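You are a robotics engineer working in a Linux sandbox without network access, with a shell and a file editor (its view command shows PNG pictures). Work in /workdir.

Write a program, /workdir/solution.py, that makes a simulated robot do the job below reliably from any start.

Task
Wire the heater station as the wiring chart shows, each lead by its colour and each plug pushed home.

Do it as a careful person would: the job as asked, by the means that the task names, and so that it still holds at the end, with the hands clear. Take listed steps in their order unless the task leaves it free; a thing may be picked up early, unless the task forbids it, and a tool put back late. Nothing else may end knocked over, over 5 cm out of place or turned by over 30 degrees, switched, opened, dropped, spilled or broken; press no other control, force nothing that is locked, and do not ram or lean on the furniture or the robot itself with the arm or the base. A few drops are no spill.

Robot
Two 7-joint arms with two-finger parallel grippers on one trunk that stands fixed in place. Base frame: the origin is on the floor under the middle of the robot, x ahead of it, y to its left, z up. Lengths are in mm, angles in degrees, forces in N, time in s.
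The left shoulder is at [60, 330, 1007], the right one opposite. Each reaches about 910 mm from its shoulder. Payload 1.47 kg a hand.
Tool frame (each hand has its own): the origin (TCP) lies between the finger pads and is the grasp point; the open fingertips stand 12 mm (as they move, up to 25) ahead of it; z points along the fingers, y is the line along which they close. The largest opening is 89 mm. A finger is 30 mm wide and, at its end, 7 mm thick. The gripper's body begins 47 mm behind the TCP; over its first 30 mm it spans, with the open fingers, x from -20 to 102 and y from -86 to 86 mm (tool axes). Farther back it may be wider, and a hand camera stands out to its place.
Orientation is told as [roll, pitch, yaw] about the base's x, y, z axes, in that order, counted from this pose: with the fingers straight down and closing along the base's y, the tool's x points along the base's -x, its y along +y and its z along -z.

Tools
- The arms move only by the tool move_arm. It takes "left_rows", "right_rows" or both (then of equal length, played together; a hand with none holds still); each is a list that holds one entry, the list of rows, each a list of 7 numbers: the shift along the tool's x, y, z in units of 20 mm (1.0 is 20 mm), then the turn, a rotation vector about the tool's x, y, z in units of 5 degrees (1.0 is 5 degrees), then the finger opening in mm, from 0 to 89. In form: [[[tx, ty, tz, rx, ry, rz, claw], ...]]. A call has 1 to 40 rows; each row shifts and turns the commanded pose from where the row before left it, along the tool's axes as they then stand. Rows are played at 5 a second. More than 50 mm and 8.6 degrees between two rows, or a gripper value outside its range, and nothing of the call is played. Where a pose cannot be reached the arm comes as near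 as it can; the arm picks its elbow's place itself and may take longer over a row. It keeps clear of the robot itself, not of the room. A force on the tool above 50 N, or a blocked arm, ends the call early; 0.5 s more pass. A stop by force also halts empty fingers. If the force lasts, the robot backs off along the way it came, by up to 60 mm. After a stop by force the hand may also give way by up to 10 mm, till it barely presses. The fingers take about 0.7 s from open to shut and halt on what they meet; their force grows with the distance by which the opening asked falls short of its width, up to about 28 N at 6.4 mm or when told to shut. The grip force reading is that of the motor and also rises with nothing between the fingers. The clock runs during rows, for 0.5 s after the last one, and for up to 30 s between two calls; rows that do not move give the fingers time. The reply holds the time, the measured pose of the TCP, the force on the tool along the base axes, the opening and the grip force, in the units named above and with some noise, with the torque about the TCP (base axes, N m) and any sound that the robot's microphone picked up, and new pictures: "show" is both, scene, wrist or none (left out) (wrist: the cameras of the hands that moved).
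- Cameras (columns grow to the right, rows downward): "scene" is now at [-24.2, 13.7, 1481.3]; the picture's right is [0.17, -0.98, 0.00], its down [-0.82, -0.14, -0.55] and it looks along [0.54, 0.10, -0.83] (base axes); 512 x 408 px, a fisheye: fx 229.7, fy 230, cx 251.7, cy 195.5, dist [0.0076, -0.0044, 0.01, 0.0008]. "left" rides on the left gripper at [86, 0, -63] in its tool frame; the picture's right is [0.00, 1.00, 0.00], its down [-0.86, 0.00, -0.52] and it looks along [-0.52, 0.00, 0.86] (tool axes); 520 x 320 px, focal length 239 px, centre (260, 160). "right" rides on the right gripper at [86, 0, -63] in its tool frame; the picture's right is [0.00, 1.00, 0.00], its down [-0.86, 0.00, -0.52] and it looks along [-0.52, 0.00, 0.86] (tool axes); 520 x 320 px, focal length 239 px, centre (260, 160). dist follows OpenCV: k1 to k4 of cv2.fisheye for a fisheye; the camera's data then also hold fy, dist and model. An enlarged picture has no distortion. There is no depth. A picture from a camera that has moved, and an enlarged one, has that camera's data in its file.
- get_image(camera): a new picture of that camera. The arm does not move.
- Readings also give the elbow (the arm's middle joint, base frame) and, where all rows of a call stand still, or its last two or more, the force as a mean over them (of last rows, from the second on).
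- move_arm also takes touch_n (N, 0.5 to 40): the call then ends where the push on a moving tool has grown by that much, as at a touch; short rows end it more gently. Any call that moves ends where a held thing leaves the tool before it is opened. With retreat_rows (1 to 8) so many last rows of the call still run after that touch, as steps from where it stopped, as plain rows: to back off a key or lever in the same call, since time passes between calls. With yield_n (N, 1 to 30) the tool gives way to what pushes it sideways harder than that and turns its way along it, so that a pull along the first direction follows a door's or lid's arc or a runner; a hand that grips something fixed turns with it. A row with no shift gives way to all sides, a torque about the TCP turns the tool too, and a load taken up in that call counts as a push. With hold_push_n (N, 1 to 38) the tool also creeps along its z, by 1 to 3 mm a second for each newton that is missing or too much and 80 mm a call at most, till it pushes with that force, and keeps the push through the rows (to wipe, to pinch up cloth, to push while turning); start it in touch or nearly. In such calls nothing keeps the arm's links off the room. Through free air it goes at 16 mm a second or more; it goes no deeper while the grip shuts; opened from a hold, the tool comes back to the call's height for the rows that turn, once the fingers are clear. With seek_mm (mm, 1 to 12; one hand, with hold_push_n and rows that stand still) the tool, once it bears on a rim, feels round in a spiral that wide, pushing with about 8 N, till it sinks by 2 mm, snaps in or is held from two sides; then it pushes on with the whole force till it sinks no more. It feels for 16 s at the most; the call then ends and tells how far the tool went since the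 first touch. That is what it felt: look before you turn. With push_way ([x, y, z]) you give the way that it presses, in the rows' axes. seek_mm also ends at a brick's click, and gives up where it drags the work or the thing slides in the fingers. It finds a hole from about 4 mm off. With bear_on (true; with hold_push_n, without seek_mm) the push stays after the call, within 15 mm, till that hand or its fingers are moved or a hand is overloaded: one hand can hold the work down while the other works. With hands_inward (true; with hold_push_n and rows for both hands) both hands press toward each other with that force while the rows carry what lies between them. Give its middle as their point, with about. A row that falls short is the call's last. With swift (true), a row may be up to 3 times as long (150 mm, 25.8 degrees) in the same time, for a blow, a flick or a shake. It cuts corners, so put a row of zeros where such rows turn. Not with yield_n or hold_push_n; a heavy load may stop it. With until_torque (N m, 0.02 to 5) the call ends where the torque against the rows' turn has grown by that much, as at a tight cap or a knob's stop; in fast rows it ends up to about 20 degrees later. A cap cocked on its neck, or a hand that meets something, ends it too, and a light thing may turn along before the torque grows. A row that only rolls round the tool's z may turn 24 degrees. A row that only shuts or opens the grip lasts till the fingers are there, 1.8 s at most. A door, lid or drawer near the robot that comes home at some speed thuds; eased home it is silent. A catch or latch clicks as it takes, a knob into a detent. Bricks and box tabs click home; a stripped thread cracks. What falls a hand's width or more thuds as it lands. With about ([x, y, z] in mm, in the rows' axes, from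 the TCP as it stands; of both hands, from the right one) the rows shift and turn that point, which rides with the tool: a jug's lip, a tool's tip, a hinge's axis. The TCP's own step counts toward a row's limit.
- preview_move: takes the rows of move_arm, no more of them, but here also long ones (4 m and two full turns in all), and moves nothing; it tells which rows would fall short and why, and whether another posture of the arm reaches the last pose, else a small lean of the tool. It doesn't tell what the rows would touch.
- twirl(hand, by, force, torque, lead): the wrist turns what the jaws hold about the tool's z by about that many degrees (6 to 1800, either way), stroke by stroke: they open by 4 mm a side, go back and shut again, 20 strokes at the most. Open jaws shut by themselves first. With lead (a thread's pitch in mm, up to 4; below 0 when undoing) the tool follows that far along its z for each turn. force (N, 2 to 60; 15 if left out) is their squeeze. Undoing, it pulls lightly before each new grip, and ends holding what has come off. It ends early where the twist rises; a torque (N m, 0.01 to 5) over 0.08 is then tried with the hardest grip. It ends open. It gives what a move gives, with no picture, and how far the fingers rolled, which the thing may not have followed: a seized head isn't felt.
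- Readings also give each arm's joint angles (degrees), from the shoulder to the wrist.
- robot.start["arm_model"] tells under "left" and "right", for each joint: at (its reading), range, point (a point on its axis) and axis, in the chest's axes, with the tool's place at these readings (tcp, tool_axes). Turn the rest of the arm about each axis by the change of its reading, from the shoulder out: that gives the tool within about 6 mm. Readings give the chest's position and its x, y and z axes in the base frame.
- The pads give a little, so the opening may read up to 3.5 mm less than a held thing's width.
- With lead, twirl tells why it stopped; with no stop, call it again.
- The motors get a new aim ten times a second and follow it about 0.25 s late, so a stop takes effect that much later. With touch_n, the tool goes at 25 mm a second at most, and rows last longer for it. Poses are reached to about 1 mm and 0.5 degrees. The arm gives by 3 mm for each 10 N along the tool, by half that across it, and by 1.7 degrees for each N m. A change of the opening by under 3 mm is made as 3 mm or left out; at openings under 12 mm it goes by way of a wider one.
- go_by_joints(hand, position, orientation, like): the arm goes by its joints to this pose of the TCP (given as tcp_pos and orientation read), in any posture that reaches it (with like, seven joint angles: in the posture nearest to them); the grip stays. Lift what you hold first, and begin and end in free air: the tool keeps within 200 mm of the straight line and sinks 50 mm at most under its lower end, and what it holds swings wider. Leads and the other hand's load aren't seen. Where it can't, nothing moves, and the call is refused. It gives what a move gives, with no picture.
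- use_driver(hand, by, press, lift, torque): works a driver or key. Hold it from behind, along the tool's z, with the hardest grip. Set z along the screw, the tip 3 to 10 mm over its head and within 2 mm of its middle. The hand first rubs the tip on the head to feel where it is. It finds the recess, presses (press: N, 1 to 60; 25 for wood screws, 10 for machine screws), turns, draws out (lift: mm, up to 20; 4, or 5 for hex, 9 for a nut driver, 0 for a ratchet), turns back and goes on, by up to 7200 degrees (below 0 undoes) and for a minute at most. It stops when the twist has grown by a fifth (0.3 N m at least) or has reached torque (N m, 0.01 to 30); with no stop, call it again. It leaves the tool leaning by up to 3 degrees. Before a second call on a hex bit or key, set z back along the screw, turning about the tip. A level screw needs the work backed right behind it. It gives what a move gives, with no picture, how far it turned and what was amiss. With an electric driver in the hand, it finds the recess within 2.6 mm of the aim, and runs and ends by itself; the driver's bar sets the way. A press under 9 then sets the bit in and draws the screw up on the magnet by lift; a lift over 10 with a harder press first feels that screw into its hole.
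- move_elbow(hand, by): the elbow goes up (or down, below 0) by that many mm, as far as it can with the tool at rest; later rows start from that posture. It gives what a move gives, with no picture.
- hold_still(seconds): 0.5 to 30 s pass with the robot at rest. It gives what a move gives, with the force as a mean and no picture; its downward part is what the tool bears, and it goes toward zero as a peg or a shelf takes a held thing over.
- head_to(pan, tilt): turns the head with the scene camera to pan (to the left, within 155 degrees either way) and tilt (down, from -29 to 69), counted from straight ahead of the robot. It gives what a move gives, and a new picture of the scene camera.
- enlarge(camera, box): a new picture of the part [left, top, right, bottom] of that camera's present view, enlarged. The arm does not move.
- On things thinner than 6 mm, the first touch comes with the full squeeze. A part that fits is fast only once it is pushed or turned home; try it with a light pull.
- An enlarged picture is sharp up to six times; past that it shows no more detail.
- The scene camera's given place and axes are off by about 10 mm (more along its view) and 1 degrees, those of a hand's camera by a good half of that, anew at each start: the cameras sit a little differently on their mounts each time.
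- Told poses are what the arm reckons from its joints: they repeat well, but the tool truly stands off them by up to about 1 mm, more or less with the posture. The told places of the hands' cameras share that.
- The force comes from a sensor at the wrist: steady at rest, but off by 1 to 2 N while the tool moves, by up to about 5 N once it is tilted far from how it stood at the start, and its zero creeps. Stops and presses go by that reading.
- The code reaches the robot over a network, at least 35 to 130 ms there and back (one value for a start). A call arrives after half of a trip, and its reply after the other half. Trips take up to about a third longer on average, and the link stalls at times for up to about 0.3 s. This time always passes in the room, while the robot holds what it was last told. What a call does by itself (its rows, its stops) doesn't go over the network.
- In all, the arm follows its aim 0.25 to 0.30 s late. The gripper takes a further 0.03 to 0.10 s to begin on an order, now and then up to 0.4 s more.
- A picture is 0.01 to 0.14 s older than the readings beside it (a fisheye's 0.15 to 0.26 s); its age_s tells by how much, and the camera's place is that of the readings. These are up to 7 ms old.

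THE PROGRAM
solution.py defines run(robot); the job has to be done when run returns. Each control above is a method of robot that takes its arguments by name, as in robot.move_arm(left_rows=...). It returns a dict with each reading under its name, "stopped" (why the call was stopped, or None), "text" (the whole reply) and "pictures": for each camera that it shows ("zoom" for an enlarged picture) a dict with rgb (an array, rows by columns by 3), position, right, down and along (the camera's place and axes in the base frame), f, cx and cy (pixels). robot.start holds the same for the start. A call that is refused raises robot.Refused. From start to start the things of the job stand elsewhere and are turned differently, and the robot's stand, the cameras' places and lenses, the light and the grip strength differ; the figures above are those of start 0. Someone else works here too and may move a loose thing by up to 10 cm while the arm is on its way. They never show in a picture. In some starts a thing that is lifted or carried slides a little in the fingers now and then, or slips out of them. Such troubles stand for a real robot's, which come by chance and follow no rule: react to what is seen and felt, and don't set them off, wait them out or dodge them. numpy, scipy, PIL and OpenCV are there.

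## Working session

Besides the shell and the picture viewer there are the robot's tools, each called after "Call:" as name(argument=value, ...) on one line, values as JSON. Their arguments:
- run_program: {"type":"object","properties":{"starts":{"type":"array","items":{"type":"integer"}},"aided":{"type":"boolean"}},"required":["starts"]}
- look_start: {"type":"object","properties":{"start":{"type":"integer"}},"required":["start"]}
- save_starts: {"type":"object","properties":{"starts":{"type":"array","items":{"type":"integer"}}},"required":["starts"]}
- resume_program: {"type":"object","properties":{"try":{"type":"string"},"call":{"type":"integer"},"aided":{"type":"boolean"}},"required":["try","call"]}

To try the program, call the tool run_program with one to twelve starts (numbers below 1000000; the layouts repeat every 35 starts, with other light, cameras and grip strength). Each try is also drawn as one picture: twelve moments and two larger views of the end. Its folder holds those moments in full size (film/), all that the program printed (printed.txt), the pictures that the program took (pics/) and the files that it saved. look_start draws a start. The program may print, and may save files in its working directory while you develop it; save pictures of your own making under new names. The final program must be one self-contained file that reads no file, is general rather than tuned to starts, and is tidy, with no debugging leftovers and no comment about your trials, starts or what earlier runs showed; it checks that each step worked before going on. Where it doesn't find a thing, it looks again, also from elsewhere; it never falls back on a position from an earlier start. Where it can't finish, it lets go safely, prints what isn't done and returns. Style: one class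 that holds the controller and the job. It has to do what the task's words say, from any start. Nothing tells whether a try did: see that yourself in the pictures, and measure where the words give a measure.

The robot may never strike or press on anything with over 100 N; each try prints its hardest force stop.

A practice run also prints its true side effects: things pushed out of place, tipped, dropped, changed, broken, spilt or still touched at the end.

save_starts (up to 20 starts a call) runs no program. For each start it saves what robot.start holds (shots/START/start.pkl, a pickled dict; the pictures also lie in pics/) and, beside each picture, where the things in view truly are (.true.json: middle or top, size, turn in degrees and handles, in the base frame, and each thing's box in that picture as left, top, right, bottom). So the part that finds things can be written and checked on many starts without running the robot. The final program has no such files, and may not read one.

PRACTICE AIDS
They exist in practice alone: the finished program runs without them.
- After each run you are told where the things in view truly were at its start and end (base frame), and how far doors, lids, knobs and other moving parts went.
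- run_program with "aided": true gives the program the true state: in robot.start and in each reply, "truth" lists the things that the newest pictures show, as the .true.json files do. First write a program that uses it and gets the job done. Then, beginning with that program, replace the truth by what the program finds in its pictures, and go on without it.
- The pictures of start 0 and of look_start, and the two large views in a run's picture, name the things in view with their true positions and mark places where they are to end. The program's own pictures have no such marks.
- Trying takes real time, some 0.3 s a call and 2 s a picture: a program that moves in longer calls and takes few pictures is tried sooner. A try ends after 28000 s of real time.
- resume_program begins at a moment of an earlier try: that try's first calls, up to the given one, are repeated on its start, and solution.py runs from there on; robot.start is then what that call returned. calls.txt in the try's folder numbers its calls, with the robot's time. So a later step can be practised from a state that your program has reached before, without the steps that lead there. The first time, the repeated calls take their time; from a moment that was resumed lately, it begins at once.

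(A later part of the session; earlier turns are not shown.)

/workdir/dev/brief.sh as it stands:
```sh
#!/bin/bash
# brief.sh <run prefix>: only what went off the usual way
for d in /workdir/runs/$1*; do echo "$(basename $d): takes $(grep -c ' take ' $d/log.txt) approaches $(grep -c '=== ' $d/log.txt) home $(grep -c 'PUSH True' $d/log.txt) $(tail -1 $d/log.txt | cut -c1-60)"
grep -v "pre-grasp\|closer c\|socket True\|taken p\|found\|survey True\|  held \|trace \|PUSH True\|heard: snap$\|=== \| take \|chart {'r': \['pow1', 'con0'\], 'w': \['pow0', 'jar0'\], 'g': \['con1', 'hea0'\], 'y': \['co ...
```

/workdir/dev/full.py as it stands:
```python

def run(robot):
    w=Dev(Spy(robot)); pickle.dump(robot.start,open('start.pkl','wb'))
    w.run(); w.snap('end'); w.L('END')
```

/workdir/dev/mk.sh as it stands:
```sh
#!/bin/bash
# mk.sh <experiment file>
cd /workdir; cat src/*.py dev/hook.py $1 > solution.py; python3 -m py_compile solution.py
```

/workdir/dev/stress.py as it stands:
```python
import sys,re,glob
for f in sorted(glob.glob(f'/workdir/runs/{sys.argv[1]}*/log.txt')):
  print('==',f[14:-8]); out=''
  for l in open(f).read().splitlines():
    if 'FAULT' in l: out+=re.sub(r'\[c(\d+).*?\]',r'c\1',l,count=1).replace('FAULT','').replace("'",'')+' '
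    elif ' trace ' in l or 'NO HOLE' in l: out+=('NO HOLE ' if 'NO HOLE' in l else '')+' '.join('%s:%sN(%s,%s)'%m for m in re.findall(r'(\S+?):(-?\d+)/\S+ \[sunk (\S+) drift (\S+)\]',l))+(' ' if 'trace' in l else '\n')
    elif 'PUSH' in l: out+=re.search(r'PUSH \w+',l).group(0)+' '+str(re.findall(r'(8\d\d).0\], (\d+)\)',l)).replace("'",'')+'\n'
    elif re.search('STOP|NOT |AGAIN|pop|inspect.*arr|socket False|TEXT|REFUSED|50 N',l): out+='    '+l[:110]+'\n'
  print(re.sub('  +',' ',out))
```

Call:
run_program(starts=[300,490,337,25], aided=true)

```text
start 300: the program ran to its end; ended at 1585 s after 911 calls; force stops 0; side effects: none; picture: runs/028_start300/film.png
truly, at the start (base frame, mm): red lead middle [587.0, 281.0, 754.0]; red plug middle [590.0, 418.0, 757.0], turned 42.0 degrees; red plug middle [588.0, 145.0, 757.0], turned 134.0 degrees; white lead middle [544.0, 282.0, 754.0]; white plug middle [547.0, 418.0, 757.0], turned 42.0 degrees; white plug middle [545.0, 145.0, 757.0], turned 134.0 degrees; green lead middle [501.0, 282.0, 754.0]; green plug middle [504.0, 421.0, 757.0], turned 60.0 degrees; green plug middle [502.0, 143.0, 757.0], turned 118.0 degrees; yellow lead middle [577.0, -79.0, 754.0]; yellow plug middle [580.0, 58.0, 757.0], turned 23.0 degrees; yellow plug middle [579.0, -215.0, 757.0], turned 150.0 degrees; blue lead middle [519.0, -78.0, 754.0]; blue plug middle [522.0, 58.0, 757.0], turned 23.0 degrees; blue plug middle [521.0, -215.0, 757.0], turned 150.0 degrees; coil stand middle [667.0, -64.0, 796.0], turned -90.0 degrees
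truly, at the end (base frame, mm): red lead middle [687.0, 193.0, 879.0]; red plug middle [681.0, 159.0, 803.0], turned 177.0 degrees; red plug middle [680.0, 231.0, 803.0], turned 20.0 degrees; white lead middle [687.0, 320.0, 878.0]; white plug middle [681.0, 361.0, 803.0], turned 160.0 degrees; white plug middle [681.0, 271.0, 803.0], turned 19.0 degrees; green lead middle [733.0, 35.0, 840.0]; green plug middle [760.0, -36.0, 801.0], turned 65.0 degrees; green plug middle [681.0, 120.0, 801.0], turned 10.0 degrees; yellow lead middle [689.0, 25.0, 880.0]; yellow plug middle [675.0, -36.0, 803.0], turned 161.0 degrees; yellow plug middle [680.0, 83.0, 803.0], turned -1.0 degrees; blue lead middle [676.0, -60.0, 856.0]; blue plug middle [680.0, 45.0, 803.0], turned 180.0 degrees; blue plug middle [679.0, -164.0, 803.0], turned 30.0 degrees
All five leads are wired as the chart shows.

start 490: the program ran to its end; ended at 1711 s after 1121 calls; force stops 0; side effects: none; picture: runs/028_start490/film.png
truly, at the start (base frame, mm): red lead middle [576.0, 127.0, 754.0]; red plug middle [577.0, 264.0, 757.0], turned 43.0 degrees; red plug middle [577.0, -10.0, 757.0], turned 135.0 degrees; white lead middle [533.0, 127.0, 754.0]; white plug middle [534.0, 264.0, 757.0], turned 43.0 degrees; white plug middle [534.0, -10.0, 757.0], turned 135.0 degrees; green lead middle [490.0, 127.0, 754.0]; green plug middle [491.0, 266.0, 757.0], turned 60.0 degrees; green plug middle [491.0, -12.0, 757.0], turned 118.0 degrees; yellow lead middle [567.0, -233.0, 754.0]; yellow plug middle [570.0, -96.0, 757.0], turned 24.0 degrees; yellow plug middle [570.0, -370.0, 757.0], turned 150.0 degrees; blue lead middle [509.0, -233.0, 754.0]; blue plug middle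 [512.0, -96.0, 757.0], turned 24.0 degrees; blue plug middle [512.0, -370.0, 757.0], turned 150.0 degrees; coil stand middle [657.0, -218.0, 796.0], turned -90.0 degrees
truly, at the end (base frame, mm): red lead middle [672.0, 40.0, 880.0]; red plug middle [668.0, 5.0, 803.0], turned -157.0 degrees; red plug middle [670.0, 77.0, 803.0], turned 42.0 degrees; white lead middle [677.0, 157.0, 877.0]; white plug middle [669.0, 207.0, 803.0], turned 152.0 degrees; white plug middle [669.0, 117.0, 804.0], turned 1.0 degrees; green lead middle [724.0, -100.0, 852.0]; green plug middle [669.0, -34.0, 801.0], turned -141.0 degrees; green plug middle [751.0, -190.0, 801.0], turned 63.0 degrees; yellow lead middle [678.0, -129.0, 880.0]; yellow plug middle [667.0, -189.0, 803.0], turned 159.0 degrees; yellow plug middle [669.0, -72.0, 803.0], turned 0.0 degrees; blue lead middle [666.0, -214.0, 857.0]; blue plug middle [670.0, -110.0, 803.0], turned 179.0 degrees; blue plug middle [670.0, -317.0, 803.0], turned 30.0 degrees; wand dock middle [698.0, -333.0, 808.0], turned -90.0 degrees
All five leads are wired as the chart shows.

start 337: the program ran to its end; ended at 1521 s after 957 calls; force stops 0; side effects: none; picture: runs/028_start337/film.png
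truly, at the start (base frame, mm): red lead middle [579.0, 219.0, 754.0]; red plug middle [580.0, 356.0, 757.0], turned 43.0 degrees; red plug middle [581.0, 82.0, 757.0], turned 135.0 degrees; white lead middle [536.0, 219.0, 754.0]; white plug middle [537.0, 355.0, 757.0], turned 43.0 degrees; white plug middle [538.0, 82.0, 757.0], turned 135.0 degrees; green lead middle [493.0, 218.0, 754.0]; green plug middle [494.0, 357.0, 757.0], turned 60.0 degrees; green plug middle [495.0, 79.0, 757.0], turned 119.0 degrees; yellow lead middle [573.0, -141.0, 754.0]; yellow plug middle [575.0, -4.0, 757.0], turned 24.0 degrees; yellow plug middle [576.0, -278.0, 757.0], turned 150.0 degrees; blue lead middle [515.0, -142.0, 754.0]; blue plug middle [517.0, -5.0, 757.0], turned 24.0 degrees; blue plug middle [518.0, -278.0, 757.0], turned 150.0 degrees; coil stand middle [663.0, -126.0, 796.0], turned -90.0 degrees
truly, at the end (base frame, mm): red lead middle [676.0, 133.0, 879.0]; red plug middle [673.0, 97.0, 803.0], turned 119.0 degrees; red plug middle [673.0, 169.0, 803.0], turned 9.0 degrees; white lead middle [679.0, 259.0, 878.0]; white plug middle [673.0, 300.0, 803.0], turned 150.0 degrees; white plug middle [673.0, 210.0, 803.0], turned 21.0 degrees; green lead middle [730.0, -20.0, 842.0]; green plug middle [673.0, 58.0, 801.0], turned 12.0 degrees; yellow lead middle [684.0, -37.0, 880.0]; yellow plug middle [670.0, -98.0, 803.0], turned 159.0 degrees; blue lead middle [671.0, -121.0, 856.0]; blue plug middle [673.0, -17.0, 803.0], turned 179.0 degrees; blue plug middle [677.0, -225.0, 803.0], turned 31.0 degrees
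All five leads are wired as the chart shows.

start 25: the program ran to its end; ended at 1586 s after 946 calls; force stops 0; side effects: none; picture: runs/028_start25/film.png
truly, at the start (base frame, mm): red lead middle [576.0, 256.0, 754.0]; red plug middle [578.0, 393.0, 757.0], turned 42.0 degrees; red plug middle [577.0, 119.0, 757.0], turned 135.0 degrees; white lead middle [533.0, 256.0, 754.0]; white plug middle [535.0, 393.0, 757.0], turned 42.0 degrees; white plug middle [534.0, 119.0, 757.0], turned 135.0 degrees; green lead middle [490.0, 256.0, 754.0]; green plug middle [492.0, 395.0, 757.0], turned 60.0 degrees; green plug middle [491.0, 117.0, 757.0], turned 118.0 degrees; yellow lead middle [567.0, -104.0, 754.0]; yellow plug middle [570.0, 33.0, 757.0], turned 24.0 degrees; yellow plug middle [569.0, -241.0, 757.0], turned 150.0 degrees; blue lead middle [509.0, -104.0, 754.0]; blue plug middle [512.0, 33.0, 757.0], turned 24.0 degrees; blue plug middle [511.0, -241.0, 757.0], turned 150.0 degrees; coil stand middle [657.0, -89.0, 796.0], turned -90.0 degrees
truly, at the end (base frame, mm): red lead middle [678.0, 168.0, 879.0]; red plug middle [670.0, 133.0, 803.0], turned -158.0 degrees; red plug middle [670.0, 205.0, 803.0], turned 11.0 degrees; white lead middle [676.0, 295.0, 878.0]; white plug middle [670.0, 245.0, 803.0], turned 16.0 degrees; green lead middle [723.0, 27.0, 854.0]; green plug middle [670.0, 95.0, 801.0], turned -142.0 degrees; green plug middle [750.0, -62.0, 801.0], turned 63.0 degrees; yellow lead middle [677.0, -1.0, 880.0]; yellow plug middle [666.0, -61.0, 803.0], turned 159.0 degrees; yellow plug middle [669.0, 57.0, 803.0], turned -1.0 degrees; blue lead middle [664.0, -85.0, 857.0]; blue plug middle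 [669.0, 19.0, 803.0], turned 169.0 degrees; blue plug middle [669.0, -189.0, 803.0], turned 31.0 degrees; jar warmer middle [698.0, 351.0, 773.0], turned -90.0 degrees
All five leads are wired as the chart shows.
```

```bash
cd /workdir; python dev/stress.py 028
```

```text
== 028_start25
c57 (power supply, 1) -3 0 0 5.4:11N(3.9,1.4) 0.8:17N(4.6,0.2) PUSH True [(803, 1)]
c109 (controller, 0) 0 -3 0 9.5:11N(0.1,0.7) 9.6:10N(0.1,0.7) 9.7:11N(0.0,0.6) 4.6:12N(2.8,0.7) -0.1:15N(4.8,0.3) PUSH True [(803, 0), (803, 1)]
c188 (power supply, 0) 2 2 0 10.4:11N(0.1,0.4) 10.3:11N(0.3,0.2) 5.5:13N(4.7,2.1) 1.1:17N(4.4,0.2) PUSH True [(803, 0)]
c256 (jar warmer, 0) -3 2 6 10.8:12N(0.1,0.5) 6.6:12N(3.8,1.3) 1.5:19N(5.1,0.8) PUSH True [(804, 5), (803, 0)]
2.1:29N(2.0,1.0) PUSH False [(803, 0), (803, 0)]
 [c303 v53 t503 r1170] AGAIN ('jar warmer', 0) False 
c335 (controller, 1) 3 -2 0 NO HOLE 15.4:12N(0.0,0.5) 15.1:12N(0.3,0.2) 15.4:12N(0.1,0.6) 15.3:12N(0.3,0.4) 15.5:12N(0.1,0.5) 15.3:12N(0.0,0.8) 15.3:12N(0.2,0.4)
3.9:12N(6.4,0.1) -0.7:17N(4.6,0.2) PUSH True [(801, 1)]
c484 (heat probe, 0) 0 0 14 10.0:11N(2.9,2.7) 8.3:28N(1.6,0.6) PUSH False [(801, 0), (810, 14)]
4.6:11N(5.8,0.4) -0.5:16N(5.1,0.4) PUSH True [(801, 0), (801, 1)]
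c603 (coil stand, 0) 3 0 0 8.5:18N(0.1,0.2) 8.2:15N(0.4,0.3) 3.6:17N(5.1,0.7) -1.0:22N(4.6,0.2) PUSH True [(803, 1)]
c675 (controller, 2) 0 0 9 6.3:14N(2.2,1.0) 3.4:30N(2.9,1.0) PUSH False [(803, 0), (808, 11)]
3.3:14N(3.8,0.2) -1.3:20N(4.7,0.2) PUSH True [(803, 0), (803, 1)]
c787 (wand dock, 0) 0 3 0 9.6:13N(0.0,0.1) 9.3:13N(0.1,0.5) 4.5:15N(4.7,2.6) -0.0:18N(4.6,0.1) PUSH True [(803, 0)]
c858 (controller, 3) 0 0 -9 6.3:12N(2.4,1.4) 4.8:28N(1.5,0.6) PUSH False [(808, 10), (803, 0)]
3.8:11N(4.2,0.9) -0.8:15N(4.6,0.5) PUSH True [(803, 1), (803, 0)]

== 028_start300
c56 (power supply, 1) 0 3 0 9.6:12N(0.1,0.5) 9.5:12N(0.0,0.1) 4.6:12N(4.2,2.8) 0.1:18N(4.5,0.2) PUSH True [(803, 1)]
c126 (controller, 0) 0 0 -9 7.4:12N(1.6,1.1) 5.5:30N(1.9,0.4) PUSH False [(808, 9), (803, 1)]
5.0:12N(3.4,0.8) 0.1:16N(4.9,0.8) PUSH True [(803, 1), (803, 1)]
c234 (power supply, 0) -3 0 0 4.2:13N(4.6,2.2) -0.0:18N(4.3,0.3) PUSH True [(803, 1)]
c286 (jar warmer, 0) 0 -3 0 9.4:11N(0.0,0.5) 9.6:14N(0.0,1.1) 4.5:13N(4.9,2.3) 0.2:15N(4.3,0.3) PUSH True [(803, 2), (803, 1)]
c354 (controller, 1) 2 2 0 14.6:14N(0.1,0.3) 14.2:11N(0.3,0.5) 5.4:11N(8.0,1.8) 0.6:18N(4.8,0.4) PUSH True [(801, 1)]
c425 (heat probe, 0) -3 2 6 12.6:10N(0.1,0.4) 5.2:12N(4.4,0.3) 3.1:28N(2.1,0.6) PUSH False [(805, 4), (801, 0)]
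3.3:10N(7.6,1.2) -1.8:17N(5.1,0.4) PUSH True [(801, 2), (801, 0)]
c557 (coil stand, 0) 3 -2 0 10.4:11N(0.1,0.3) 9.8:12N(0.2,0.4) 5.6:11N(4.8,0.9) 1.0:16N(4.6,0.2) PUSH True [(803, 1)]
c629 (controller, 2) 0 0 14 9.7:10N(0.1,1.3) 7.5:11N(1.6,2.0) 5.6:27N(1.9,0.9) PUSH False [(803, 1), (809, 17)]
5.0:11N(5.0,1.3) 0.3:15N(4.7,0.4) PUSH True [(803, 1), (803, 0)]
 TEXT ['right hand out of reach, approached as far as the arm can: row 7 (row 7: the arm is stretched; short
 TEXT ['right hand out of reach, approached as far as the arm can: row 1 (row 1: the arm is stretched; short
c756 (wand dock, 0) 3 0 0 11.0:12N(0.1,0.8) 10.9:13N(0.2,0.3) 6.5:11N(4.8,1.5) 1.5:16N(5.1,0.4) PUSH True [(803, 0)]
c826 (controller, 3) 0 0 9 8.6:13N(2.0,1.0) 6.4:28N(2.2,0.6) PUSH False [(808, 8), (803, 0)]
5.8:14N(4.3,0.3) 1.3:15N(4.5,0.2) PUSH True [(803, 0), (803, 0)]

== 028_start337
c56 (power supply, 1) 3 0 0 10.9:12N(0.0,0.2) 10.9:11N(0.4,0.6) 6.0:13N(4.4,0.5) 1.7:16N(4.3,0.2) PUSH True [(803, 2)]
c123 (controller, 0) 0 0 9 6.6:12N(1.6,0.4) 4.7:30N(1.9,0.5) PUSH False [(808, 9), (803, 1)]
6.7:11N(3.9,0.9) 2.0:16N(4.8,0.2) PUSH True [(803, 1), (803, 1)]
c230 (power supply, 0) 0 3 0 10.6:11N(0.0,0.4) 10.7:12N(0.0,0.7) 5.6:13N(5.2,2.5) 1.4:14N(4.2,0.1) PUSH True [(803, 1)]
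c296 (jar warmer, 0) 0 0 -9 9.0:12N(0.1,0.4) 10.2:12N(0.1,0.3) 7.6:11N(1.8,1.8) 6.0:28N(1.5,0.1) PUSH False [(808, 10), (803, 0)]
4.7:12N(3.2,0.8) 0.1:17N(4.6,0.0) PUSH True [(803, 2), (803, 0)]
c419 (controller, 1) -3 0 0 5.6:12N(9.3,3.3) 1.1:16N(4.7,0.4) PUSH True [(801, 0)]
c473 (heat probe, 0) 0 -3 0 14.3:13N(0.1,0.4) 14.4:12N(0.3,0.7) 4.8:12N(7.2,3.3) 0.1:16N(4.7,0.4) PUSH True [(801, 0), (801, 0)]
c573 (coil stand, 0) 2 2 0 7.5:11N(0.1,0.3) 8.1:13N(0.1,0.4) 7.9:13N(0.1,0.8) 7.9:12N(0.1,0.4) 3.2:12N(4.2,0.5) -1.5:16N(4.7,0.2) PUSH True [(803, 1)]
c666 (controller, 2) -3 2 6 6.1:11N(0.0,1.0) 2.3:13N(3.0,2.8) -2.9:24N(5.2,0.6) PUSH True [(803, 0), (804, 6)]
3.8:30N(0.4,0.4) PUSH False [(803, 0), (803, 2)]
 [c723 v125 t1176 r2947] AGAIN ('controller', 2) False 
c756 (wand dock, 0) 3 -2 0 8.7:11N(0.0,0.0) 8.9:13N(0.0,0.9) 8.8:13N(0.0,0.9) 8.6:11N(0.1,0.1) 8.6:11N(0.3,1.3) 4.3:11N(3.5,2.1) -0.8:16N(5.0,0.2) PUSH True [(803, 1)]
c856 (controller, 3) 0 0 14 4.5:12N(0.7,1.4) 4.5:12N(2.1,0.3) 4.3:28N(0.3,0.1) PUSH False [(810, 14), (803, 0)]
2.8:12N(3.1,0.6) -1.6:16N(4.5,0.1) PUSH True [(803, 0), (803, 0)]

== 028_start490
c56 (power supply, 1) -3 0 0 6.5:13N(4.2,0.9) 1.8:17N(4.7,0.0) PUSH True [(803, 1)]
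c107 (controller, 0) 0 -3 0 7.3:11N(0.2,0.4) 7.2:14N(0.1,0.4) 7.2:13N(0.1,0.2) 6.9:13N(0.1,0.4) 7.0:13N(0.1,0.4) 2.1:13N(3.3,0.9) -2.1:17N(4.2,0.1) PUSH True [(803, 2), (803, 1)]
c214 (jar warmer, 0) 2 2 0 6.5:12N(0.1,0.6) 6.2:11N(0.2,0.8) 6.5:11N(0.1,0.4) 6.2:10N(0.1,0.4) 1.2:12N(4.5,1.0) -2.9:15N(4.2,0.3) PUSH True [(803, 2)]
c312 (power supply, 0) -3 2 6 4.6:13N(4.7,3.0) 0.1:17N(4.5,0.6) PUSH True [(803, 1), (804, 4)]
c365 (controller, 1) 3 -2 0 NO HOLE 15.2:12N(0.3,0.1) 15.1:14N(0.3,0.6) 15.4:13N(0.0,0.2) 15.1:13N(0.4,0.2) 15.6:13N(0.1,0.2) 15.4:11N(0.1,0.6) 15.4:13N(0.1,0.8)
11.1:14N(0.1,1.3) 10.8:13N(0.1,0.2) 3.8:14N(4.0,1.0) 2.6:29N(1.4,0.4) PUSH False [(806, 4)]
-4.1:14N(6.8,0.4) PUSH True [(801, 2)]
 [c533 v74 t783 r2074] AGAIN ('controller', 1) True 
c566 (heat probe, 0) 0 0 14 11.0:12N(2.0,2.0) 9.5:28N(1.5,0.4) PUSH False [(801, 1), (810, 13)]
4.4:13N(9.3,2.3) 0.2:17N(4.2,0.4) PUSH True [(801, 0), (801, 1)]
c677 (coil stand, 0) 3 0 0 8.3:12N(0.1,0.2) 8.3:13N(0.1,0.1) 3.5:12N(4.5,2.2) -1.2:17N(4.7,0.3) PUSH True [(803, 1)]
c749 (controller, 2) 0 0 9 6.3:12N(1.2,0.9) 8.6:13N(0.0,0.3) 8.6:12N(0.0,0.3) 6.2:13N(1.0,2.2) 8.7:12N(0.1,0.3) 8.8:13N(0.1,0.7) 6.0:12N(2.5,3.0) 3.4:28N(2.6,0.5) PUSH False [(803, 1), (808, 12)]
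3.6:12N(4.5,0.9) -1.2:16N(4.9,0.3) PUSH True [(803, 1), (803, 1)]
c920 (wand dock, 0) 0 3 0 9.9:12N(0.1,0.3) 10.1:11N(0.0,0.8) 5.5:11N(3.1,1.4) 0.4:15N(5.1,0.1) PUSH True [(803, 0)]
c987 (controller, 3) 0 0 -9 NO HOLE 6.9:12N(1.2,1.2) 9.4:11N(0.1,0.3) 6.5:12N(1.1,1.9) 9.1:12N(0.0,0.4) 6.5:13N(1.2,2.8) 8.9:12N(0.1,0.9) 9.2:13N(0.1,0.8)
3.0:13N(4.8,0.8) -1.3:17N(4.4,0.2) PUSH True [(803, 1), (803, 0)]
```

```bash
cd /workdir && dev/mk.sh dev/full.py && sed -i 's/\\|  held \\|/\\|  held by [0-8] \\|/' dev/brief.sh && sed -i "s/grep -v \"pre-grasp/grep -v \"'step': 3, 'touch_n': 4} left [01]\\\\|pre-grasp/" dev/brief.sh && cat dev/brief.sh | tail -1 | cut -c1-200
```

```text
grep -v "'step': 3, 'touch_n': 4} left [01]\|pre-grasp\|closer c\|socket True\|taken p\|found\|survey True\|  held by [0-8] \|trace \|PUSH True\|heard: snap$\|=== \| take \|chart {'r': \['pow1', 'con0
```

Call:
run_program(starts=[23,26,28,29,31,33,34,43,56,65,40,50], aided=true)

```text
start 23: the program ran to its end; ended at 1095 s after 553 calls; force stops 0; side effects: none; picture: runs/029_start23/film.png
truly, at the start (base frame, mm): red lead middle [578.0, 183.0, 754.0]; red plug middle [576.0, 320.0, 757.0], turned 44.0 degrees; red plug middle [582.0, 47.0, 757.0], turned 136.0 degrees; white lead middle [535.0, 182.0, 754.0]; white plug middle [533.0, 319.0, 757.0], turned 44.0 degrees; white plug middle [539.0, 46.0, 757.0], turned 136.0 degrees; green lead middle [492.0, 181.0, 754.0]; green plug middle [490.0, 320.0, 757.0], turned 61.0 degrees; green plug middle [496.0, 42.0, 757.0], turned 119.0 degrees; yellow lead middle [577.0, -177.0, 754.0]; yellow plug middle [577.0, -40.0, 757.0], turned 25.0 degrees; yellow plug middle [582.0, -314.0, 757.0], turned 151.0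 degrees; blue lead middle [519.0, -178.0, 754.0]; blue plug middle [519.0, -41.0, 757.0], turned 25.0 degrees; blue plug middle [524.0, -315.0, 757.0], turned 151.0 degrees; power supply middle [700.0, 156.0, 771.0], turned -89.0 degrees
truly, at the end (base frame, mm): red lead middle [681.0, 96.0, 879.0]; red plug middle [674.0, 63.0, 803.0], turned 172.0 degrees; red plug middle [673.0, 135.0, 803.0], turned 21.0 degrees; white lead middle [677.0, 224.0, 878.0]; white plug middle [671.0, 265.0, 803.0], turned 150.0 degrees; white plug middle [672.0, 175.0, 803.0], turned 20.0 degrees; green lead middle [734.0, -51.0, 845.0]; green plug middle [761.0, -130.0, 801.0], turned 153.0 degrees; green plug middle [675.0, 24.0, 801.0], turned 11.0 degrees; yellow lead middle [687.0, -72.0, 880.0]; yellow plug middle [674.0, -132.0, 803.0], turned 170.0 degrees; yellow plug middle [675.0, -14.0, 803.0], turned 0.0 degrees; blue lead middle [676.0, -156.0, 858.0]; blue plug middle [676.0, -52.0, 803.0], turned -179.0 degrees; blue plug middle [680.0, -260.0, 803.0], turned 30.0 degrees
All five leads are wired as the chart shows.

start 26: the program ran to its end; ended at 1122 s after 553 calls; force stops 0; side effects: none; picture: runs/029_start26/film.png
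truly, at the start (base frame, mm): red lead middle [589.0, 231.0, 754.0]; red plug middle [590.0, 368.0, 757.0], turned 43.0 degrees; red plug middle [591.0, 95.0, 757.0], turned 135.0 degrees; white lead middle [546.0, 231.0, 754.0]; white plug middle [547.0, 368.0, 757.0], turned 43.0 degrees; white plug middle [548.0, 95.0, 757.0], turned 135.0 degrees; green lead middle [503.0, 231.0, 754.0]; green plug middle [504.0, 370.0, 757.0], turned 60.0 degrees; green plug middle [505.0, 92.0, 757.0], turned 119.0 degrees; yellow lead middle [581.0, -129.0, 754.0]; yellow plug middle [584.0, 8.0, 757.0], turned 24.0 degrees; yellow plug middle [585.0, -265.0, 757.0], turned 150.0 degrees; blue lead middle [523.0, -129.0, 754.0]; blue plug middle [526.0, 8.0, 757.0], turned 24.0 degrees; blue plug middle [527.0, -265.0, 757.0], turned 150.0 degrees; coil stand middle [671.0, -113.0, 796.0], turned -90.0 degrees
truly, at the end (base frame, mm): red lead middle [690.0, 144.0, 879.0]; red plug middle [682.0, 109.0, 803.0], turned -159.0 degrees; red plug middle [683.0, 181.0, 803.0], turned 19.0 degrees; white lead middle [689.0, 270.0, 878.0]; white plug middle [682.0, 221.0, 803.0], turned 20.0 degrees; green lead middle [740.0, -7.0, 845.0]; green plug middle [766.0, -85.0, 801.0], turned 152.0 degrees; green plug middle [683.0, 70.0, 801.0], turned 10.0 degrees; yellow lead middle [692.0, -25.0, 880.0]; yellow plug middle [679.0, -85.0, 803.0], turned 160.0 degrees; yellow plug middle [682.0, 32.0, 803.0], turned -1.0 degrees; blue lead middle [679.0, -110.0, 858.0]; blue plug middle [683.0, -6.0, 803.0], turned 179.0 degrees; blue plug middle [683.0, -213.0, 803.0], turned 31.0 degrees
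All five leads are wired as the chart shows.

start 28: the program ran to its end; ended at 1101 s after 564 calls; force stops 0; side effects: none; picture: runs/029_start28/film.png
truly, at the start (base frame, mm): red lead middle [582.0, 145.0, 754.0]; red plug middle [584.0, 282.0, 757.0], turned 45.0 degrees; red plug middle [584.0, 8.0, 757.0], turned 132.0 degrees; white lead middle [539.0, 145.0, 754.0]; white plug middle [541.0, 282.0, 757.0], turned 45.0 degrees; white plug middle [541.0, 8.0, 757.0], turned 132.0 degrees; green lead middle [496.0, 145.0, 754.0]; green plug middle [498.0, 284.0, 757.0], turned 60.0 degrees; green plug middle [498.0, 6.0, 757.0], turned 118.0 degrees; yellow lead middle [574.0, -215.0, 754.0]; yellow plug middle [577.0, -78.0, 757.0], turned 27.0 degrees; yellow plug middle [577.0, -352.0, 757.0], turned 148.0 degrees; blue lead middle [516.0, -215.0, 754.0]; blue plug middle [519.0, -78.0, 757.0], turned 27.0 degrees; blue plug middle [519.0, -352.0, 757.0], turned 148.0 degrees; coil stand middle [664.0, -200.0, 796.0], turned -90.0 degrees
truly, at the end (base frame, mm): red lead middle [683.0, 58.0, 879.0]; red plug middle [676.0, 22.0, 803.0], turned -159.0 degrees; red plug middle [676.0, 95.0, 803.0], turned 22.0 degrees; white lead middle [684.0, 185.0, 877.0]; white plug middle [676.0, 225.0, 803.0], turned -171.0 degrees; white plug middle [676.0, 135.0, 803.0], turned 21.0 degrees; green lead middle [733.0, -93.0, 845.0]; green plug middle [759.0, -172.0, 801.0], turned 153.0 degrees; green plug middle [676.0, -16.0, 801.0], turned 12.0 degrees; yellow lead middle [686.0, -112.0, 880.0]; yellow plug middle [672.0, -172.0, 803.0], turned 159.0 degrees; yellow plug middle [676.0, -54.0, 803.0], turned -2.0 degrees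; blue lead middle [672.0, -196.0, 857.0]; blue plug middle [676.0, -92.0, 803.0], turned 180.0 degrees; blue plug middle [676.0, -300.0, 803.0], turned 32.0 degrees
All five leads are wired as the chart shows.

start 29: the program ran to its end; ended at 1101 s after 557 calls; force stops 0; side effects: none; picture: runs/029_start29/film.png
truly, at the start (base frame, mm): red lead middle [585.0, 216.0, 754.0]; red plug middle [586.0, 353.0, 757.0], turned 43.0 degrees; red plug middle [587.0, 79.0, 757.0], turned 135.0 degrees; white lead middle [542.0, 216.0, 754.0]; white plug middle [543.0, 353.0, 757.0], turned 43.0 degrees; white plug middle [544.0, 79.0, 757.0], turned 135.0 degrees; green lead middle [499.0, 216.0, 754.0]; green plug middle [500.0, 355.0, 757.0], turned 60.0 degrees; green plug middle [501.0, 77.0, 757.0], turned 119.0 degrees; yellow lead middle [578.0, -144.0, 754.0]; yellow plug middle [581.0, -7.0, 757.0], turned 24.0 degrees; yellow plug middle [582.0, -281.0, 757.0], turned 150.0 degrees; blue lead middle [520.0, -144.0, 754.0]; blue plug middle [523.0, -8.0, 757.0], turned 24.0 degrees; blue plug middle [524.0, -281.0, 757.0], turned 150.0 degrees; coil stand middle [668.0, -129.0, 796.0], turned -90.0 degrees
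truly, at the end (base frame, mm): red lead middle [687.0, 128.0, 879.0]; red plug middle [680.0, 94.0, 803.0], turned -159.0 degrees; red plug middle [679.0, 166.0, 803.0], turned 19.0 degrees; white lead middle [686.0, 255.0, 878.0]; white plug middle [679.0, 206.0, 803.0], turned 20.0 degrees; green lead middle [737.0, -23.0, 844.0]; green plug middle [763.0, -100.0, 801.0], turned 153.0 degrees; green plug middle [680.0, 55.0, 801.0], turned 10.0 degrees; yellow lead middle [689.0, -40.0, 880.0]; yellow plug middle [678.0, -100.0, 803.0], turned 160.0 degrees; yellow plug middle [680.0, 17.0, 803.0], turned -1.0 degrees; blue lead middle [676.0, -125.0, 857.0]; blue plug middle [680.0, -21.0, 803.0], turned 179.0 degrees; blue plug middle [681.0, -228.0, 803.0], turned 30.0 degrees
All five leads are wired as the chart shows.

start 31: the program ran to its end; ended at 1104 s after 580 calls; force stops 0; side effects: none; picture: runs/029_start31/film.png
truly, at the start (base frame, mm): red lead middle [582.0, 195.0, 754.0]; red plug middle [584.0, 332.0, 757.0], turned 45.0 degrees; red plug middle [584.0, 58.0, 757.0], turned 132.0 degrees; white lead middle [539.0, 195.0, 754.0]; white plug middle [541.0, 332.0, 757.0], turned 45.0 degrees; white plug middle [541.0, 58.0, 757.0], turned 132.0 degrees; green lead middle [496.0, 195.0, 754.0]; green plug middle [498.0, 334.0, 757.0], turned 60.0 degrees; green plug middle [498.0, 56.0, 757.0], turned 118.0 degrees; yellow lead middle [574.0, -165.0, 754.0]; yellow plug middle [577.0, -28.0, 757.0], turned 27.0 degrees; yellow plug middle [577.0, -302.0, 757.0], turned 148.0 degrees; blue lead middle [516.0, -165.0, 754.0]; blue plug middle [519.0, -28.0, 757.0], turned 27.0 degrees; blue plug middle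 [519.0, -302.0, 757.0], turned 148.0 degrees; coil stand middle [664.0, -150.0, 796.0], turned -90.0 degrees
truly, at the end (base frame, mm): red lead middle [685.0, 107.0, 879.0]; red plug middle [676.0, 72.0, 803.0], turned -158.0 degrees; red plug middle [676.0, 145.0, 803.0], turned 9.0 degrees; white lead middle [682.0, 234.0, 878.0]; white plug middle [676.0, 275.0, 803.0], turned 150.0 degrees; white plug middle [676.0, 185.0, 803.0], turned 20.0 degrees; green lead middle [733.0, -44.0, 845.0]; green plug middle [759.0, -122.0, 801.0], turned 153.0 degrees; green plug middle [676.0, 34.0, 801.0], turned 11.0 degrees; yellow lead middle [685.0, -61.0, 880.0]; yellow plug middle [672.0, -122.0, 803.0], turned 158.0 degrees; yellow plug middle [676.0, -4.0, 803.0], turned -1.0 degrees; blue lead middle [672.0, -146.0, 857.0]; blue plug middle [676.0, -42.0, 803.0], turned 180.0 degrees; blue plug middle [676.0, -250.0, 803.0], turned 29.0 degrees
All five leads are wired as the chart shows.

start 33: the program ran to its end; ended at 1134 s after 597 calls; force stops 0; side effects: none; picture: runs/029_start33/film.png
truly, at the start (base frame, mm): red lead middle [582.0, 195.0, 754.0]; red plug middle [584.0, 332.0, 757.0], turned 45.0 degrees; red plug middle [584.0, 58.0, 757.0], turned 132.0 degrees; white lead middle [539.0, 195.0, 754.0]; white plug middle [541.0, 332.0, 757.0], turned 45.0 degrees; white plug middle [541.0, 58.0, 757.0], turned 132.0 degrees; green lead middle [496.0, 195.0, 754.0]; green plug middle [498.0, 334.0, 757.0], turned 60.0 degrees; green plug middle [498.0, 56.0, 757.0], turned 118.0 degrees; yellow lead middle [574.0, -165.0, 754.0]; yellow plug middle [577.0, -28.0, 757.0], turned 27.0 degrees; yellow plug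 middle [577.0, -302.0, 757.0], turned 148.0 degrees; blue lead middle [516.0, -165.0, 754.0]; blue plug middle [519.0, -28.0, 757.0], turned 27.0 degrees; blue plug middle [519.0, -302.0, 757.0], turned 148.0 degrees; coil stand middle [664.0, -150.0, 796.0], turned -90.0 degrees
truly, at the end (base frame, mm): red lead middle [684.0, 107.0, 879.0]; red plug middle [676.0, 72.0, 803.0], turned -159.0 degrees; red plug middle [676.0, 145.0, 803.0], turned 20.0 degrees; white lead middle [682.0, 234.0, 878.0]; white plug middle [676.0, 275.0, 803.0], turned 151.0 degrees; white plug middle [676.0, 185.0, 803.0], turned 21.0 degrees; green lead middle [734.0, -43.0, 845.0]; green plug middle [759.0, -122.0, 801.0], turned 153.0 degrees; green plug middle [676.0, 34.0, 801.0], turned 10.0 degrees; yellow lead middle [685.0, -62.0, 880.0]; yellow plug middle [672.0, -122.0, 803.0], turned 160.0 degrees; yellow plug middle [676.0, -4.0, 803.0], turned -1.0 degrees; blue lead middle [672.0, -146.0, 857.0]; blue plug middle [676.0, -42.0, 803.0], turned -180.0 degrees; blue plug middle [676.0, -250.0, 803.0], turned 31.0 degrees
All five leads are wired as the chart shows.

start 34: the program ran to its end; ended at 1064 s after 549 calls; force stops 0; side effects: none; picture: runs/029_start34/film.png
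truly, at the start (base frame, mm): red lead middle [582.0, 195.0, 754.0]; red plug middle [584.0, 332.0, 757.0], turned 45.0 degrees; red plug middle [584.0, 58.0, 757.0], turned 132.0 degrees; white lead middle [539.0, 195.0, 754.0]; white plug middle [541.0, 332.0, 757.0], turned 45.0 degrees; white plug middle [541.0, 58.0, 757.0], turned 132.0 degrees; green lead middle [496.0, 195.0, 754.0]; green plug middle [498.0, 334.0, 757.0], turned 60.0 degrees; green plug middle [498.0, 56.0, 757.0], turned 118.0 degrees; yellow lead middle [574.0, -165.0, 754.0]; yellow plug middle [577.0, -28.0, 757.0], turned 27.0 degrees; yellow plug middle [577.0, -302.0, 757.0], turned 148.0 degrees; blue lead middle [516.0, -165.0, 754.0]; blue plug middle [519.0, -28.0, 757.0], turned 27.0 degrees; blue plug middle [519.0, -302.0, 757.0], turned 148.0 degrees; jar warmer middle [704.0, 290.0, 773.0], turned -90.0 degrees
truly, at the end (base frame, mm): red lead middle [683.0, 108.0, 879.0]; red plug middle [676.0, 72.0, 803.0], turned -158.0 degrees; red plug middle [676.0, 145.0, 803.0], turned 20.0 degrees; white lead middle [682.0, 234.0, 878.0]; white plug middle [676.0, 275.0, 803.0], turned 151.0 degrees; white plug middle [676.0, 185.0, 803.0], turned 20.0 degrees; green lead middle [734.0, -43.0, 845.0]; green plug middle [759.0, -121.0, 801.0], turned 153.0 degrees; green plug middle [676.0, 34.0, 801.0], turned 11.0 degrees; yellow lead middle [686.0, -62.0, 880.0]; yellow plug middle [672.0, -122.0, 803.0], turned 160.0 degrees; yellow plug middle [676.0, -4.0, 803.0], turned -1.0 degrees; blue lead middle [673.0, -146.0, 858.0]; blue plug middle [676.0, -42.0, 803.0], turned 180.0 degrees; blue plug middle [676.0, -250.0, 803.0], turned 31.0 degrees
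All five leads are wired as the chart shows.

start 43: the program ran to its end; ended at 1115 s after 584 calls; force stops 0; side effects: none; picture: runs/029_start43/film.png
truly, at the start (base frame, mm): red lead middle [629.0, 94.0, 754.0]; red plug middle [631.0, 231.0, 757.0], turned 42.0 degrees; red plug middle [630.0, -42.0, 757.0], turned 134.0 degrees; white lead middle [586.0, 94.0, 754.0]; white plug middle [588.0, 231.0, 757.0], turned 42.0 degrees; white plug middle [587.0, -42.0, 757.0], turned 134.0 degrees; green lead middle [543.0, 95.0, 754.0]; green plug middle [545.0, 234.0, 757.0], turned 60.0 degrees; green plug middle [544.0, -44.0, 757.0], turned 118.0 degrees; yellow lead middle [620.0, -266.0, 754.0]; yellow plug middle [623.0, -129.0, 757.0], turned 23.0 degrees; yellow plug middle [622.0, -402.0, 757.0], turned 150.0 degrees; blue lead middle [562.0, -265.0, 754.0]; blue plug middle [565.0, -129.0, 757.0], turned 23.0 degrees; blue plug middle [564.0, -402.0, 757.0], turned 150.0 degrees; coil stand middle [709.0, -251.0, 796.0], turned -90.0 degrees
truly, at the end (base frame, mm): red lead middle [731.0, 6.0, 879.0]; red plug middle [722.0, -29.0, 803.0], turned -158.0 degrees; red plug middle [723.0, 44.0, 803.0], turned 10.0 degrees; white lead middle [732.0, 124.0, 877.0]; white plug middle [723.0, 174.0, 803.0], turned 160.0 degrees; white plug middle [723.0, 84.0, 803.0], turned 1.0 degrees; green lead middle [779.0, -145.0, 844.0]; green plug middle [804.0, -223.0, 801.0], turned 153.0 degrees; green plug middle [722.0, -67.0, 801.0], turned 10.0 degrees; yellow lead middle [731.0, -162.0, 880.0]; yellow plug middle [718.0, -223.0, 803.0], turned 159.0 degrees; yellow plug middle [722.0, -105.0, 803.0], turned 0.0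 degrees; blue lead middle [719.0, -247.0, 857.0]; blue plug middle [721.0, -143.0, 803.0], turned 179.0 degrees; blue plug middle [721.0, -351.0, 803.0], turned 20.0 degrees
All five leads are wired as the chart shows.

start 56: the program ran to its end; ended at 1121 s after 564 calls; force stops 0; side effects: none; picture: runs/029_start56/film.png
truly, at the start (base frame, mm): red lead middle [573.0, 226.0, 754.0]; red plug middle [576.0, 363.0, 757.0], turned 42.0 degrees; red plug middle [573.0, 89.0, 757.0], turned 134.0 degrees; white lead middle [530.0, 227.0, 754.0]; white plug middle [533.0, 363.0, 757.0], turned 42.0 degrees; white plug middle [530.0, 90.0, 757.0], turned 134.0 degrees; green lead middle [487.0, 227.0, 754.0]; green plug middle [490.0, 366.0, 757.0], turned 60.0 degrees; green plug middle [487.0, 88.0, 757.0], turned 118.0 degrees; yellow lead middle [561.0, -134.0, 754.0]; yellow plug middle [566.0, 3.0, 757.0], turned 23.0 degrees; yellow plug middle [563.0, -271.0, 757.0], turned 149.0 degrees; blue lead middle [503.0, -133.0, 754.0]; blue plug middle [508.0, 4.0, 757.0], turned 23.0 degrees; blue plug middle [505.0, -270.0, 757.0], turned 149.0 degrees; coil stand middle [651.0, -120.0, 796.0], turned -91.0 degrees
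truly, at the end (base frame, mm): red lead middle [674.0, 136.0, 879.0]; red plug middle [666.0, 102.0, 803.0], turned -158.0 degrees; red plug middle [667.0, 175.0, 803.0], turned 39.0 degrees; white lead middle [675.0, 256.0, 877.0]; white plug middle [667.0, 215.0, 803.0], turned 9.0 degrees; green lead middle [722.0, -14.0, 845.0]; green plug middle [747.0, -93.0, 801.0], turned 152.0 degrees; green plug middle [665.0, 64.0, 801.0], turned 12.0 degrees; yellow lead middle [674.0, -32.0, 880.0]; yellow plug middle [660.0, -92.0, 803.0], turned 159.0 degrees; yellow plug middle [665.0, 26.0, 803.0], turned -1.0 degrees; blue lead middle [660.0, -116.0, 857.0]; blue plug middle [665.0, -12.0, 803.0], turned 179.0 degrees; blue plug middle [663.0, -220.0, 803.0], turned 29.0 degrees; jar warmer middle [696.0, 320.0, 773.0], turned -91.0 degrees
All five leads are wired as the chart shows.

start 65: the program ran to its end; ended at 1116 s after 559 calls; force stops 0; side effects: none; picture: runs/029_start65/film.png
truly, at the start (base frame, mm): red lead middle [627.0, 247.0, 754.0]; red plug middle [631.0, 384.0, 757.0], turned 42.0 degrees; red plug middle [626.0, 110.0, 757.0], turned 134.0 degrees; white lead middle [584.0, 248.0, 754.0]; white plug middle [588.0, 385.0, 757.0], turned 42.0 degrees; white plug middle [583.0, 111.0, 757.0], turned 134.0 degrees; green lead middle [541.0, 249.0, 754.0]; green plug middle [545.0, 388.0, 757.0], turned 59.0 degrees; green plug middle [540.0, 110.0, 757.0], turned 117.0 degrees; yellow lead middle [612.0, -113.0, 754.0]; yellow plug middle [617.0, 24.0, 757.0], turned 23.0 degrees; yellow plug middle [612.0, -249.0, 757.0], turned 149.0 degrees; blue lead middle [554.0, -112.0, 754.0]; blue plug middle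 [559.0, 25.0, 757.0], turned 23.0 degrees; blue plug middle [554.0, -248.0, 757.0], turned 149.0 degrees; coil stand middle [702.0, -99.0, 796.0], turned -91.0 degrees
truly, at the end (base frame, mm): red lead middle [727.0, 157.0, 879.0]; red plug middle [718.0, 123.0, 803.0], turned -179.0 degrees; red plug middle [719.0, 195.0, 803.0], turned 11.0 degrees; white lead middle [730.0, 276.0, 877.0]; white plug middle [721.0, 326.0, 803.0], turned 161.0 degrees; white plug middle [720.0, 236.0, 803.0], turned 0.0 degrees; green lead middle [773.0, 6.0, 845.0]; green plug middle [798.0, -73.0, 801.0], turned 153.0 degrees; green plug middle [718.0, 85.0, 801.0], turned 11.0 degrees; yellow lead middle [726.0, -12.0, 880.0]; yellow plug middle [711.0, -71.0, 803.0], turned 159.0 degrees; yellow plug middle [717.0, 47.0, 803.0], turned -1.0 degrees; blue lead middle [711.0, -96.0, 857.0]; blue plug middle [716.0, 9.0, 803.0], turned 180.0 degrees; blue plug middle [713.0, -199.0, 803.0], turned 21.0 degrees
All five leads are wired as the chart shows.

start 40: the program ran to its end; ended at 1104 s after 562 calls; force stops 0; side effects: none; picture: runs/029_start40/film.png
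truly, at the start (base frame, mm): red lead middle [531.0, 96.0, 754.0]; red plug middle [530.0, 233.0, 757.0], turned 43.0 degrees; red plug middle [534.0, -41.0, 757.0], turned 135.0 degrees; white lead middle [488.0, 95.0, 754.0]; white plug middle [487.0, 232.0, 757.0], turned 43.0 degrees; white plug middle [491.0, -42.0, 757.0], turned 135.0 degrees; green lead middle [445.0, 95.0, 754.0]; green plug middle [444.0, 234.0, 757.0], turned 61.0 degrees; green plug middle [448.0, -44.0, 757.0], turned 119.0 degrees; yellow lead middle [527.0, -264.0, 754.0]; yellow plug middle [528.0, -128.0, 757.0], turned 24.0 degrees; yellow plug middle [532.0, -401.0, 757.0], turned 151.0 degrees; blue lead middle [469.0, -265.0, 754.0]; blue plug middle [470.0, -128.0, 757.0], turned 24.0 degrees; blue plug middle [474.0, -402.0, 757.0], turned 151.0 degrees; coil stand middle [617.0, -248.0, 796.0], turned -89.0 degrees
truly, at the end (base frame, mm): red lead middle [633.0, 10.0, 879.0]; red plug middle [626.0, -26.0, 803.0], turned -159.0 degrees; red plug middle [625.0, 47.0, 803.0], turned 22.0 degrees; white lead middle [632.0, 137.0, 877.0]; white plug middle [623.0, 177.0, 803.0], turned -171.0 degrees; white plug middle [624.0, 87.0, 803.0], turned 20.0 degrees; green lead middle [685.0, -142.0, 841.0]; green plug middle [711.0, -219.0, 801.0], turned 153.0 degrees; green plug middle [626.0, -64.0, 801.0], turned 0.0 degrees; yellow lead middle [636.0, -160.0, 880.0]; yellow plug middle [624.0, -220.0, 803.0], turned 158.0 degrees; yellow plug middle [627.0, -102.0, 803.0], turned -10.0 degrees; blue lead middle [624.0, -244.0, 858.0]; blue plug middle [627.0, -140.0, 803.0], turned 169.0 degrees; blue plug middle [630.0, -348.0, 803.0], turned 30.0 degrees; coil stand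 middle [617.0, -248.0, 796.0], turned -89.0 degrees
All five leads are wired as the chart shows.

start 50: the program ran to its end; ended at 1107 s after 561 calls; force stops 0; side effects: none; picture: runs/029_start50/film.png
truly, at the start (base frame, mm): red lead middle [483.0, 71.0, 754.0]; red plug middle [485.0, 208.0, 757.0], turned 42.0 degrees; red plug middle [484.0, -66.0, 757.0], turned 135.0 degrees; white lead middle [440.0, 71.0, 754.0]; white plug middle [442.0, 208.0, 757.0], turned 42.0 degrees; white plug middle [441.0, -66.0, 757.0], turned 135.0 degrees; green lead middle [397.0, 71.0, 754.0]; green plug middle [399.0, 210.0, 757.0], turned 60.0 degrees; green plug middle [398.0, -68.0, 757.0], turned 118.0 degrees; yellow lead middle [474.0, -289.0, 754.0]; yellow plug middle [477.0, -152.0, 757.0], turned 24.0 degrees; yellow plug middle [477.0, -426.0, 757.0], turned 150.0 degrees; blue lead middle [416.0, -289.0, 754.0]; blue plug middle [419.0, -152.0, 757.0], turned 24.0 degrees; blue plug middle [419.0, -426.0, 757.0], turned 150.0 degrees; jar warmer middle [605.0, 166.0, 773.0], turned -90.0 degrees
truly, at the end (base frame, mm): red lead middle [586.0, -17.0, 879.0]; red plug middle [577.0, -52.0, 803.0], turned -159.0 degrees; red plug middle [577.0, 20.0, 803.0], turned 11.0 degrees; white lead middle [586.0, 112.0, 877.0]; white plug middle [577.0, 151.0, 803.0], turned -161.0 degrees; white plug middle [577.0, 61.0, 803.0], turned 20.0 degrees; green lead middle [634.0, -169.0, 842.0]; green plug middle [659.0, -246.0, 801.0], turned 153.0 degrees; green plug middle [576.0, -90.0, 801.0], turned 0.0 degrees; yellow lead middle [581.0, -181.0, 874.0]; yellow plug middle [572.0, -246.0, 803.0], turned 139.0 degrees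; yellow plug middle [576.0, -128.0, 803.0], turned -10.0 degrees; blue lead middle [572.0, -269.0, 860.0]; blue plug middle [576.0, -166.0, 803.0], turned 170.0 degrees; blue plug middle [575.0, -375.0, 803.0], turned 40.0 degrees; coil stand middle [564.0, -274.0, 796.0], turned -90.0 degrees
All five leads are wired as the chart shows.
```

```bash
cd /workdir; dev/brief.sh 029 8
```

```text
029_start23: takes 10 approaches 10 home 10 [c553 v119 t1095 r2560] END
029_start26: takes 10 approaches 10 home 10 [c553 v119 t1122 r2578] END
029_start28: takes 10 approaches 10 home 10 [c564 v119 t1101 r2460] END
029_start29: takes 10 approaches 10 home 10 [c557 v119 t1101 r2533] END
029_start31: takes 10 approaches 10 home 10 [c580 v119 t1104 r2594] END
029_start33: takes 10 approaches 10 home 10 [c597 v119 t1134 r2652] END
[c581 v113 t1089 r2574]     move stop heldblue {} left 25.2 F [-3.1, 0.0, 29.0] SHORT
[c582 v113 t1090 r2578]   PUSH False h 4.0  F [-1.0, 0.9, 1.0]  TRUTH [([676.0, -42.0, 803.0], 0), ([676.0, -250.0, 803.0], 0)]
[c585 v113 t1100 r2593]   AGAIN ('controller', 3) False 
029_start34: takes 10 approaches 10 home 10 [c549 v119 t1064 r2509] END
029_start40: takes 10 approaches 10 home 10 [c562 v125 t1104 r2520] END
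029_start43: takes 10 approaches 10 home 10 [c584 v119 t1115 r2595] END
029_start50: takes 10 approaches 10 home 10 [c561 v125 t1107 r2556] END
029_start56: takes 10 approaches 10 home 10 [c564 v119 t1121 r2549] END
029_start65: takes 10 approaches 10 home 10 [c559 v119 t1116 r2589] END
```

```bash
cd /workdir && cat dev/final.sh && bash dev/final.sh && wc solution.py && awk 'length>120' solution.py | head && python -m pyflakes solution.py 2>&1 | head; grep -n "print\|open(\|imwrite\|save" solution.py
```

```text
#!/bin/bash
cd /workdir; (cat src/*.py; printf '\n\ndef run(robot):\n    Wiring(robot).run()\n') > solution.py; python3 -m py_compile solution.py
 1495  9742 84961 solution.py
python3.13: No module named pyflakes
1491:        print("Not done: " + "; ".join(undone) if undone else "All five leads are wired as the chart shows.")
```

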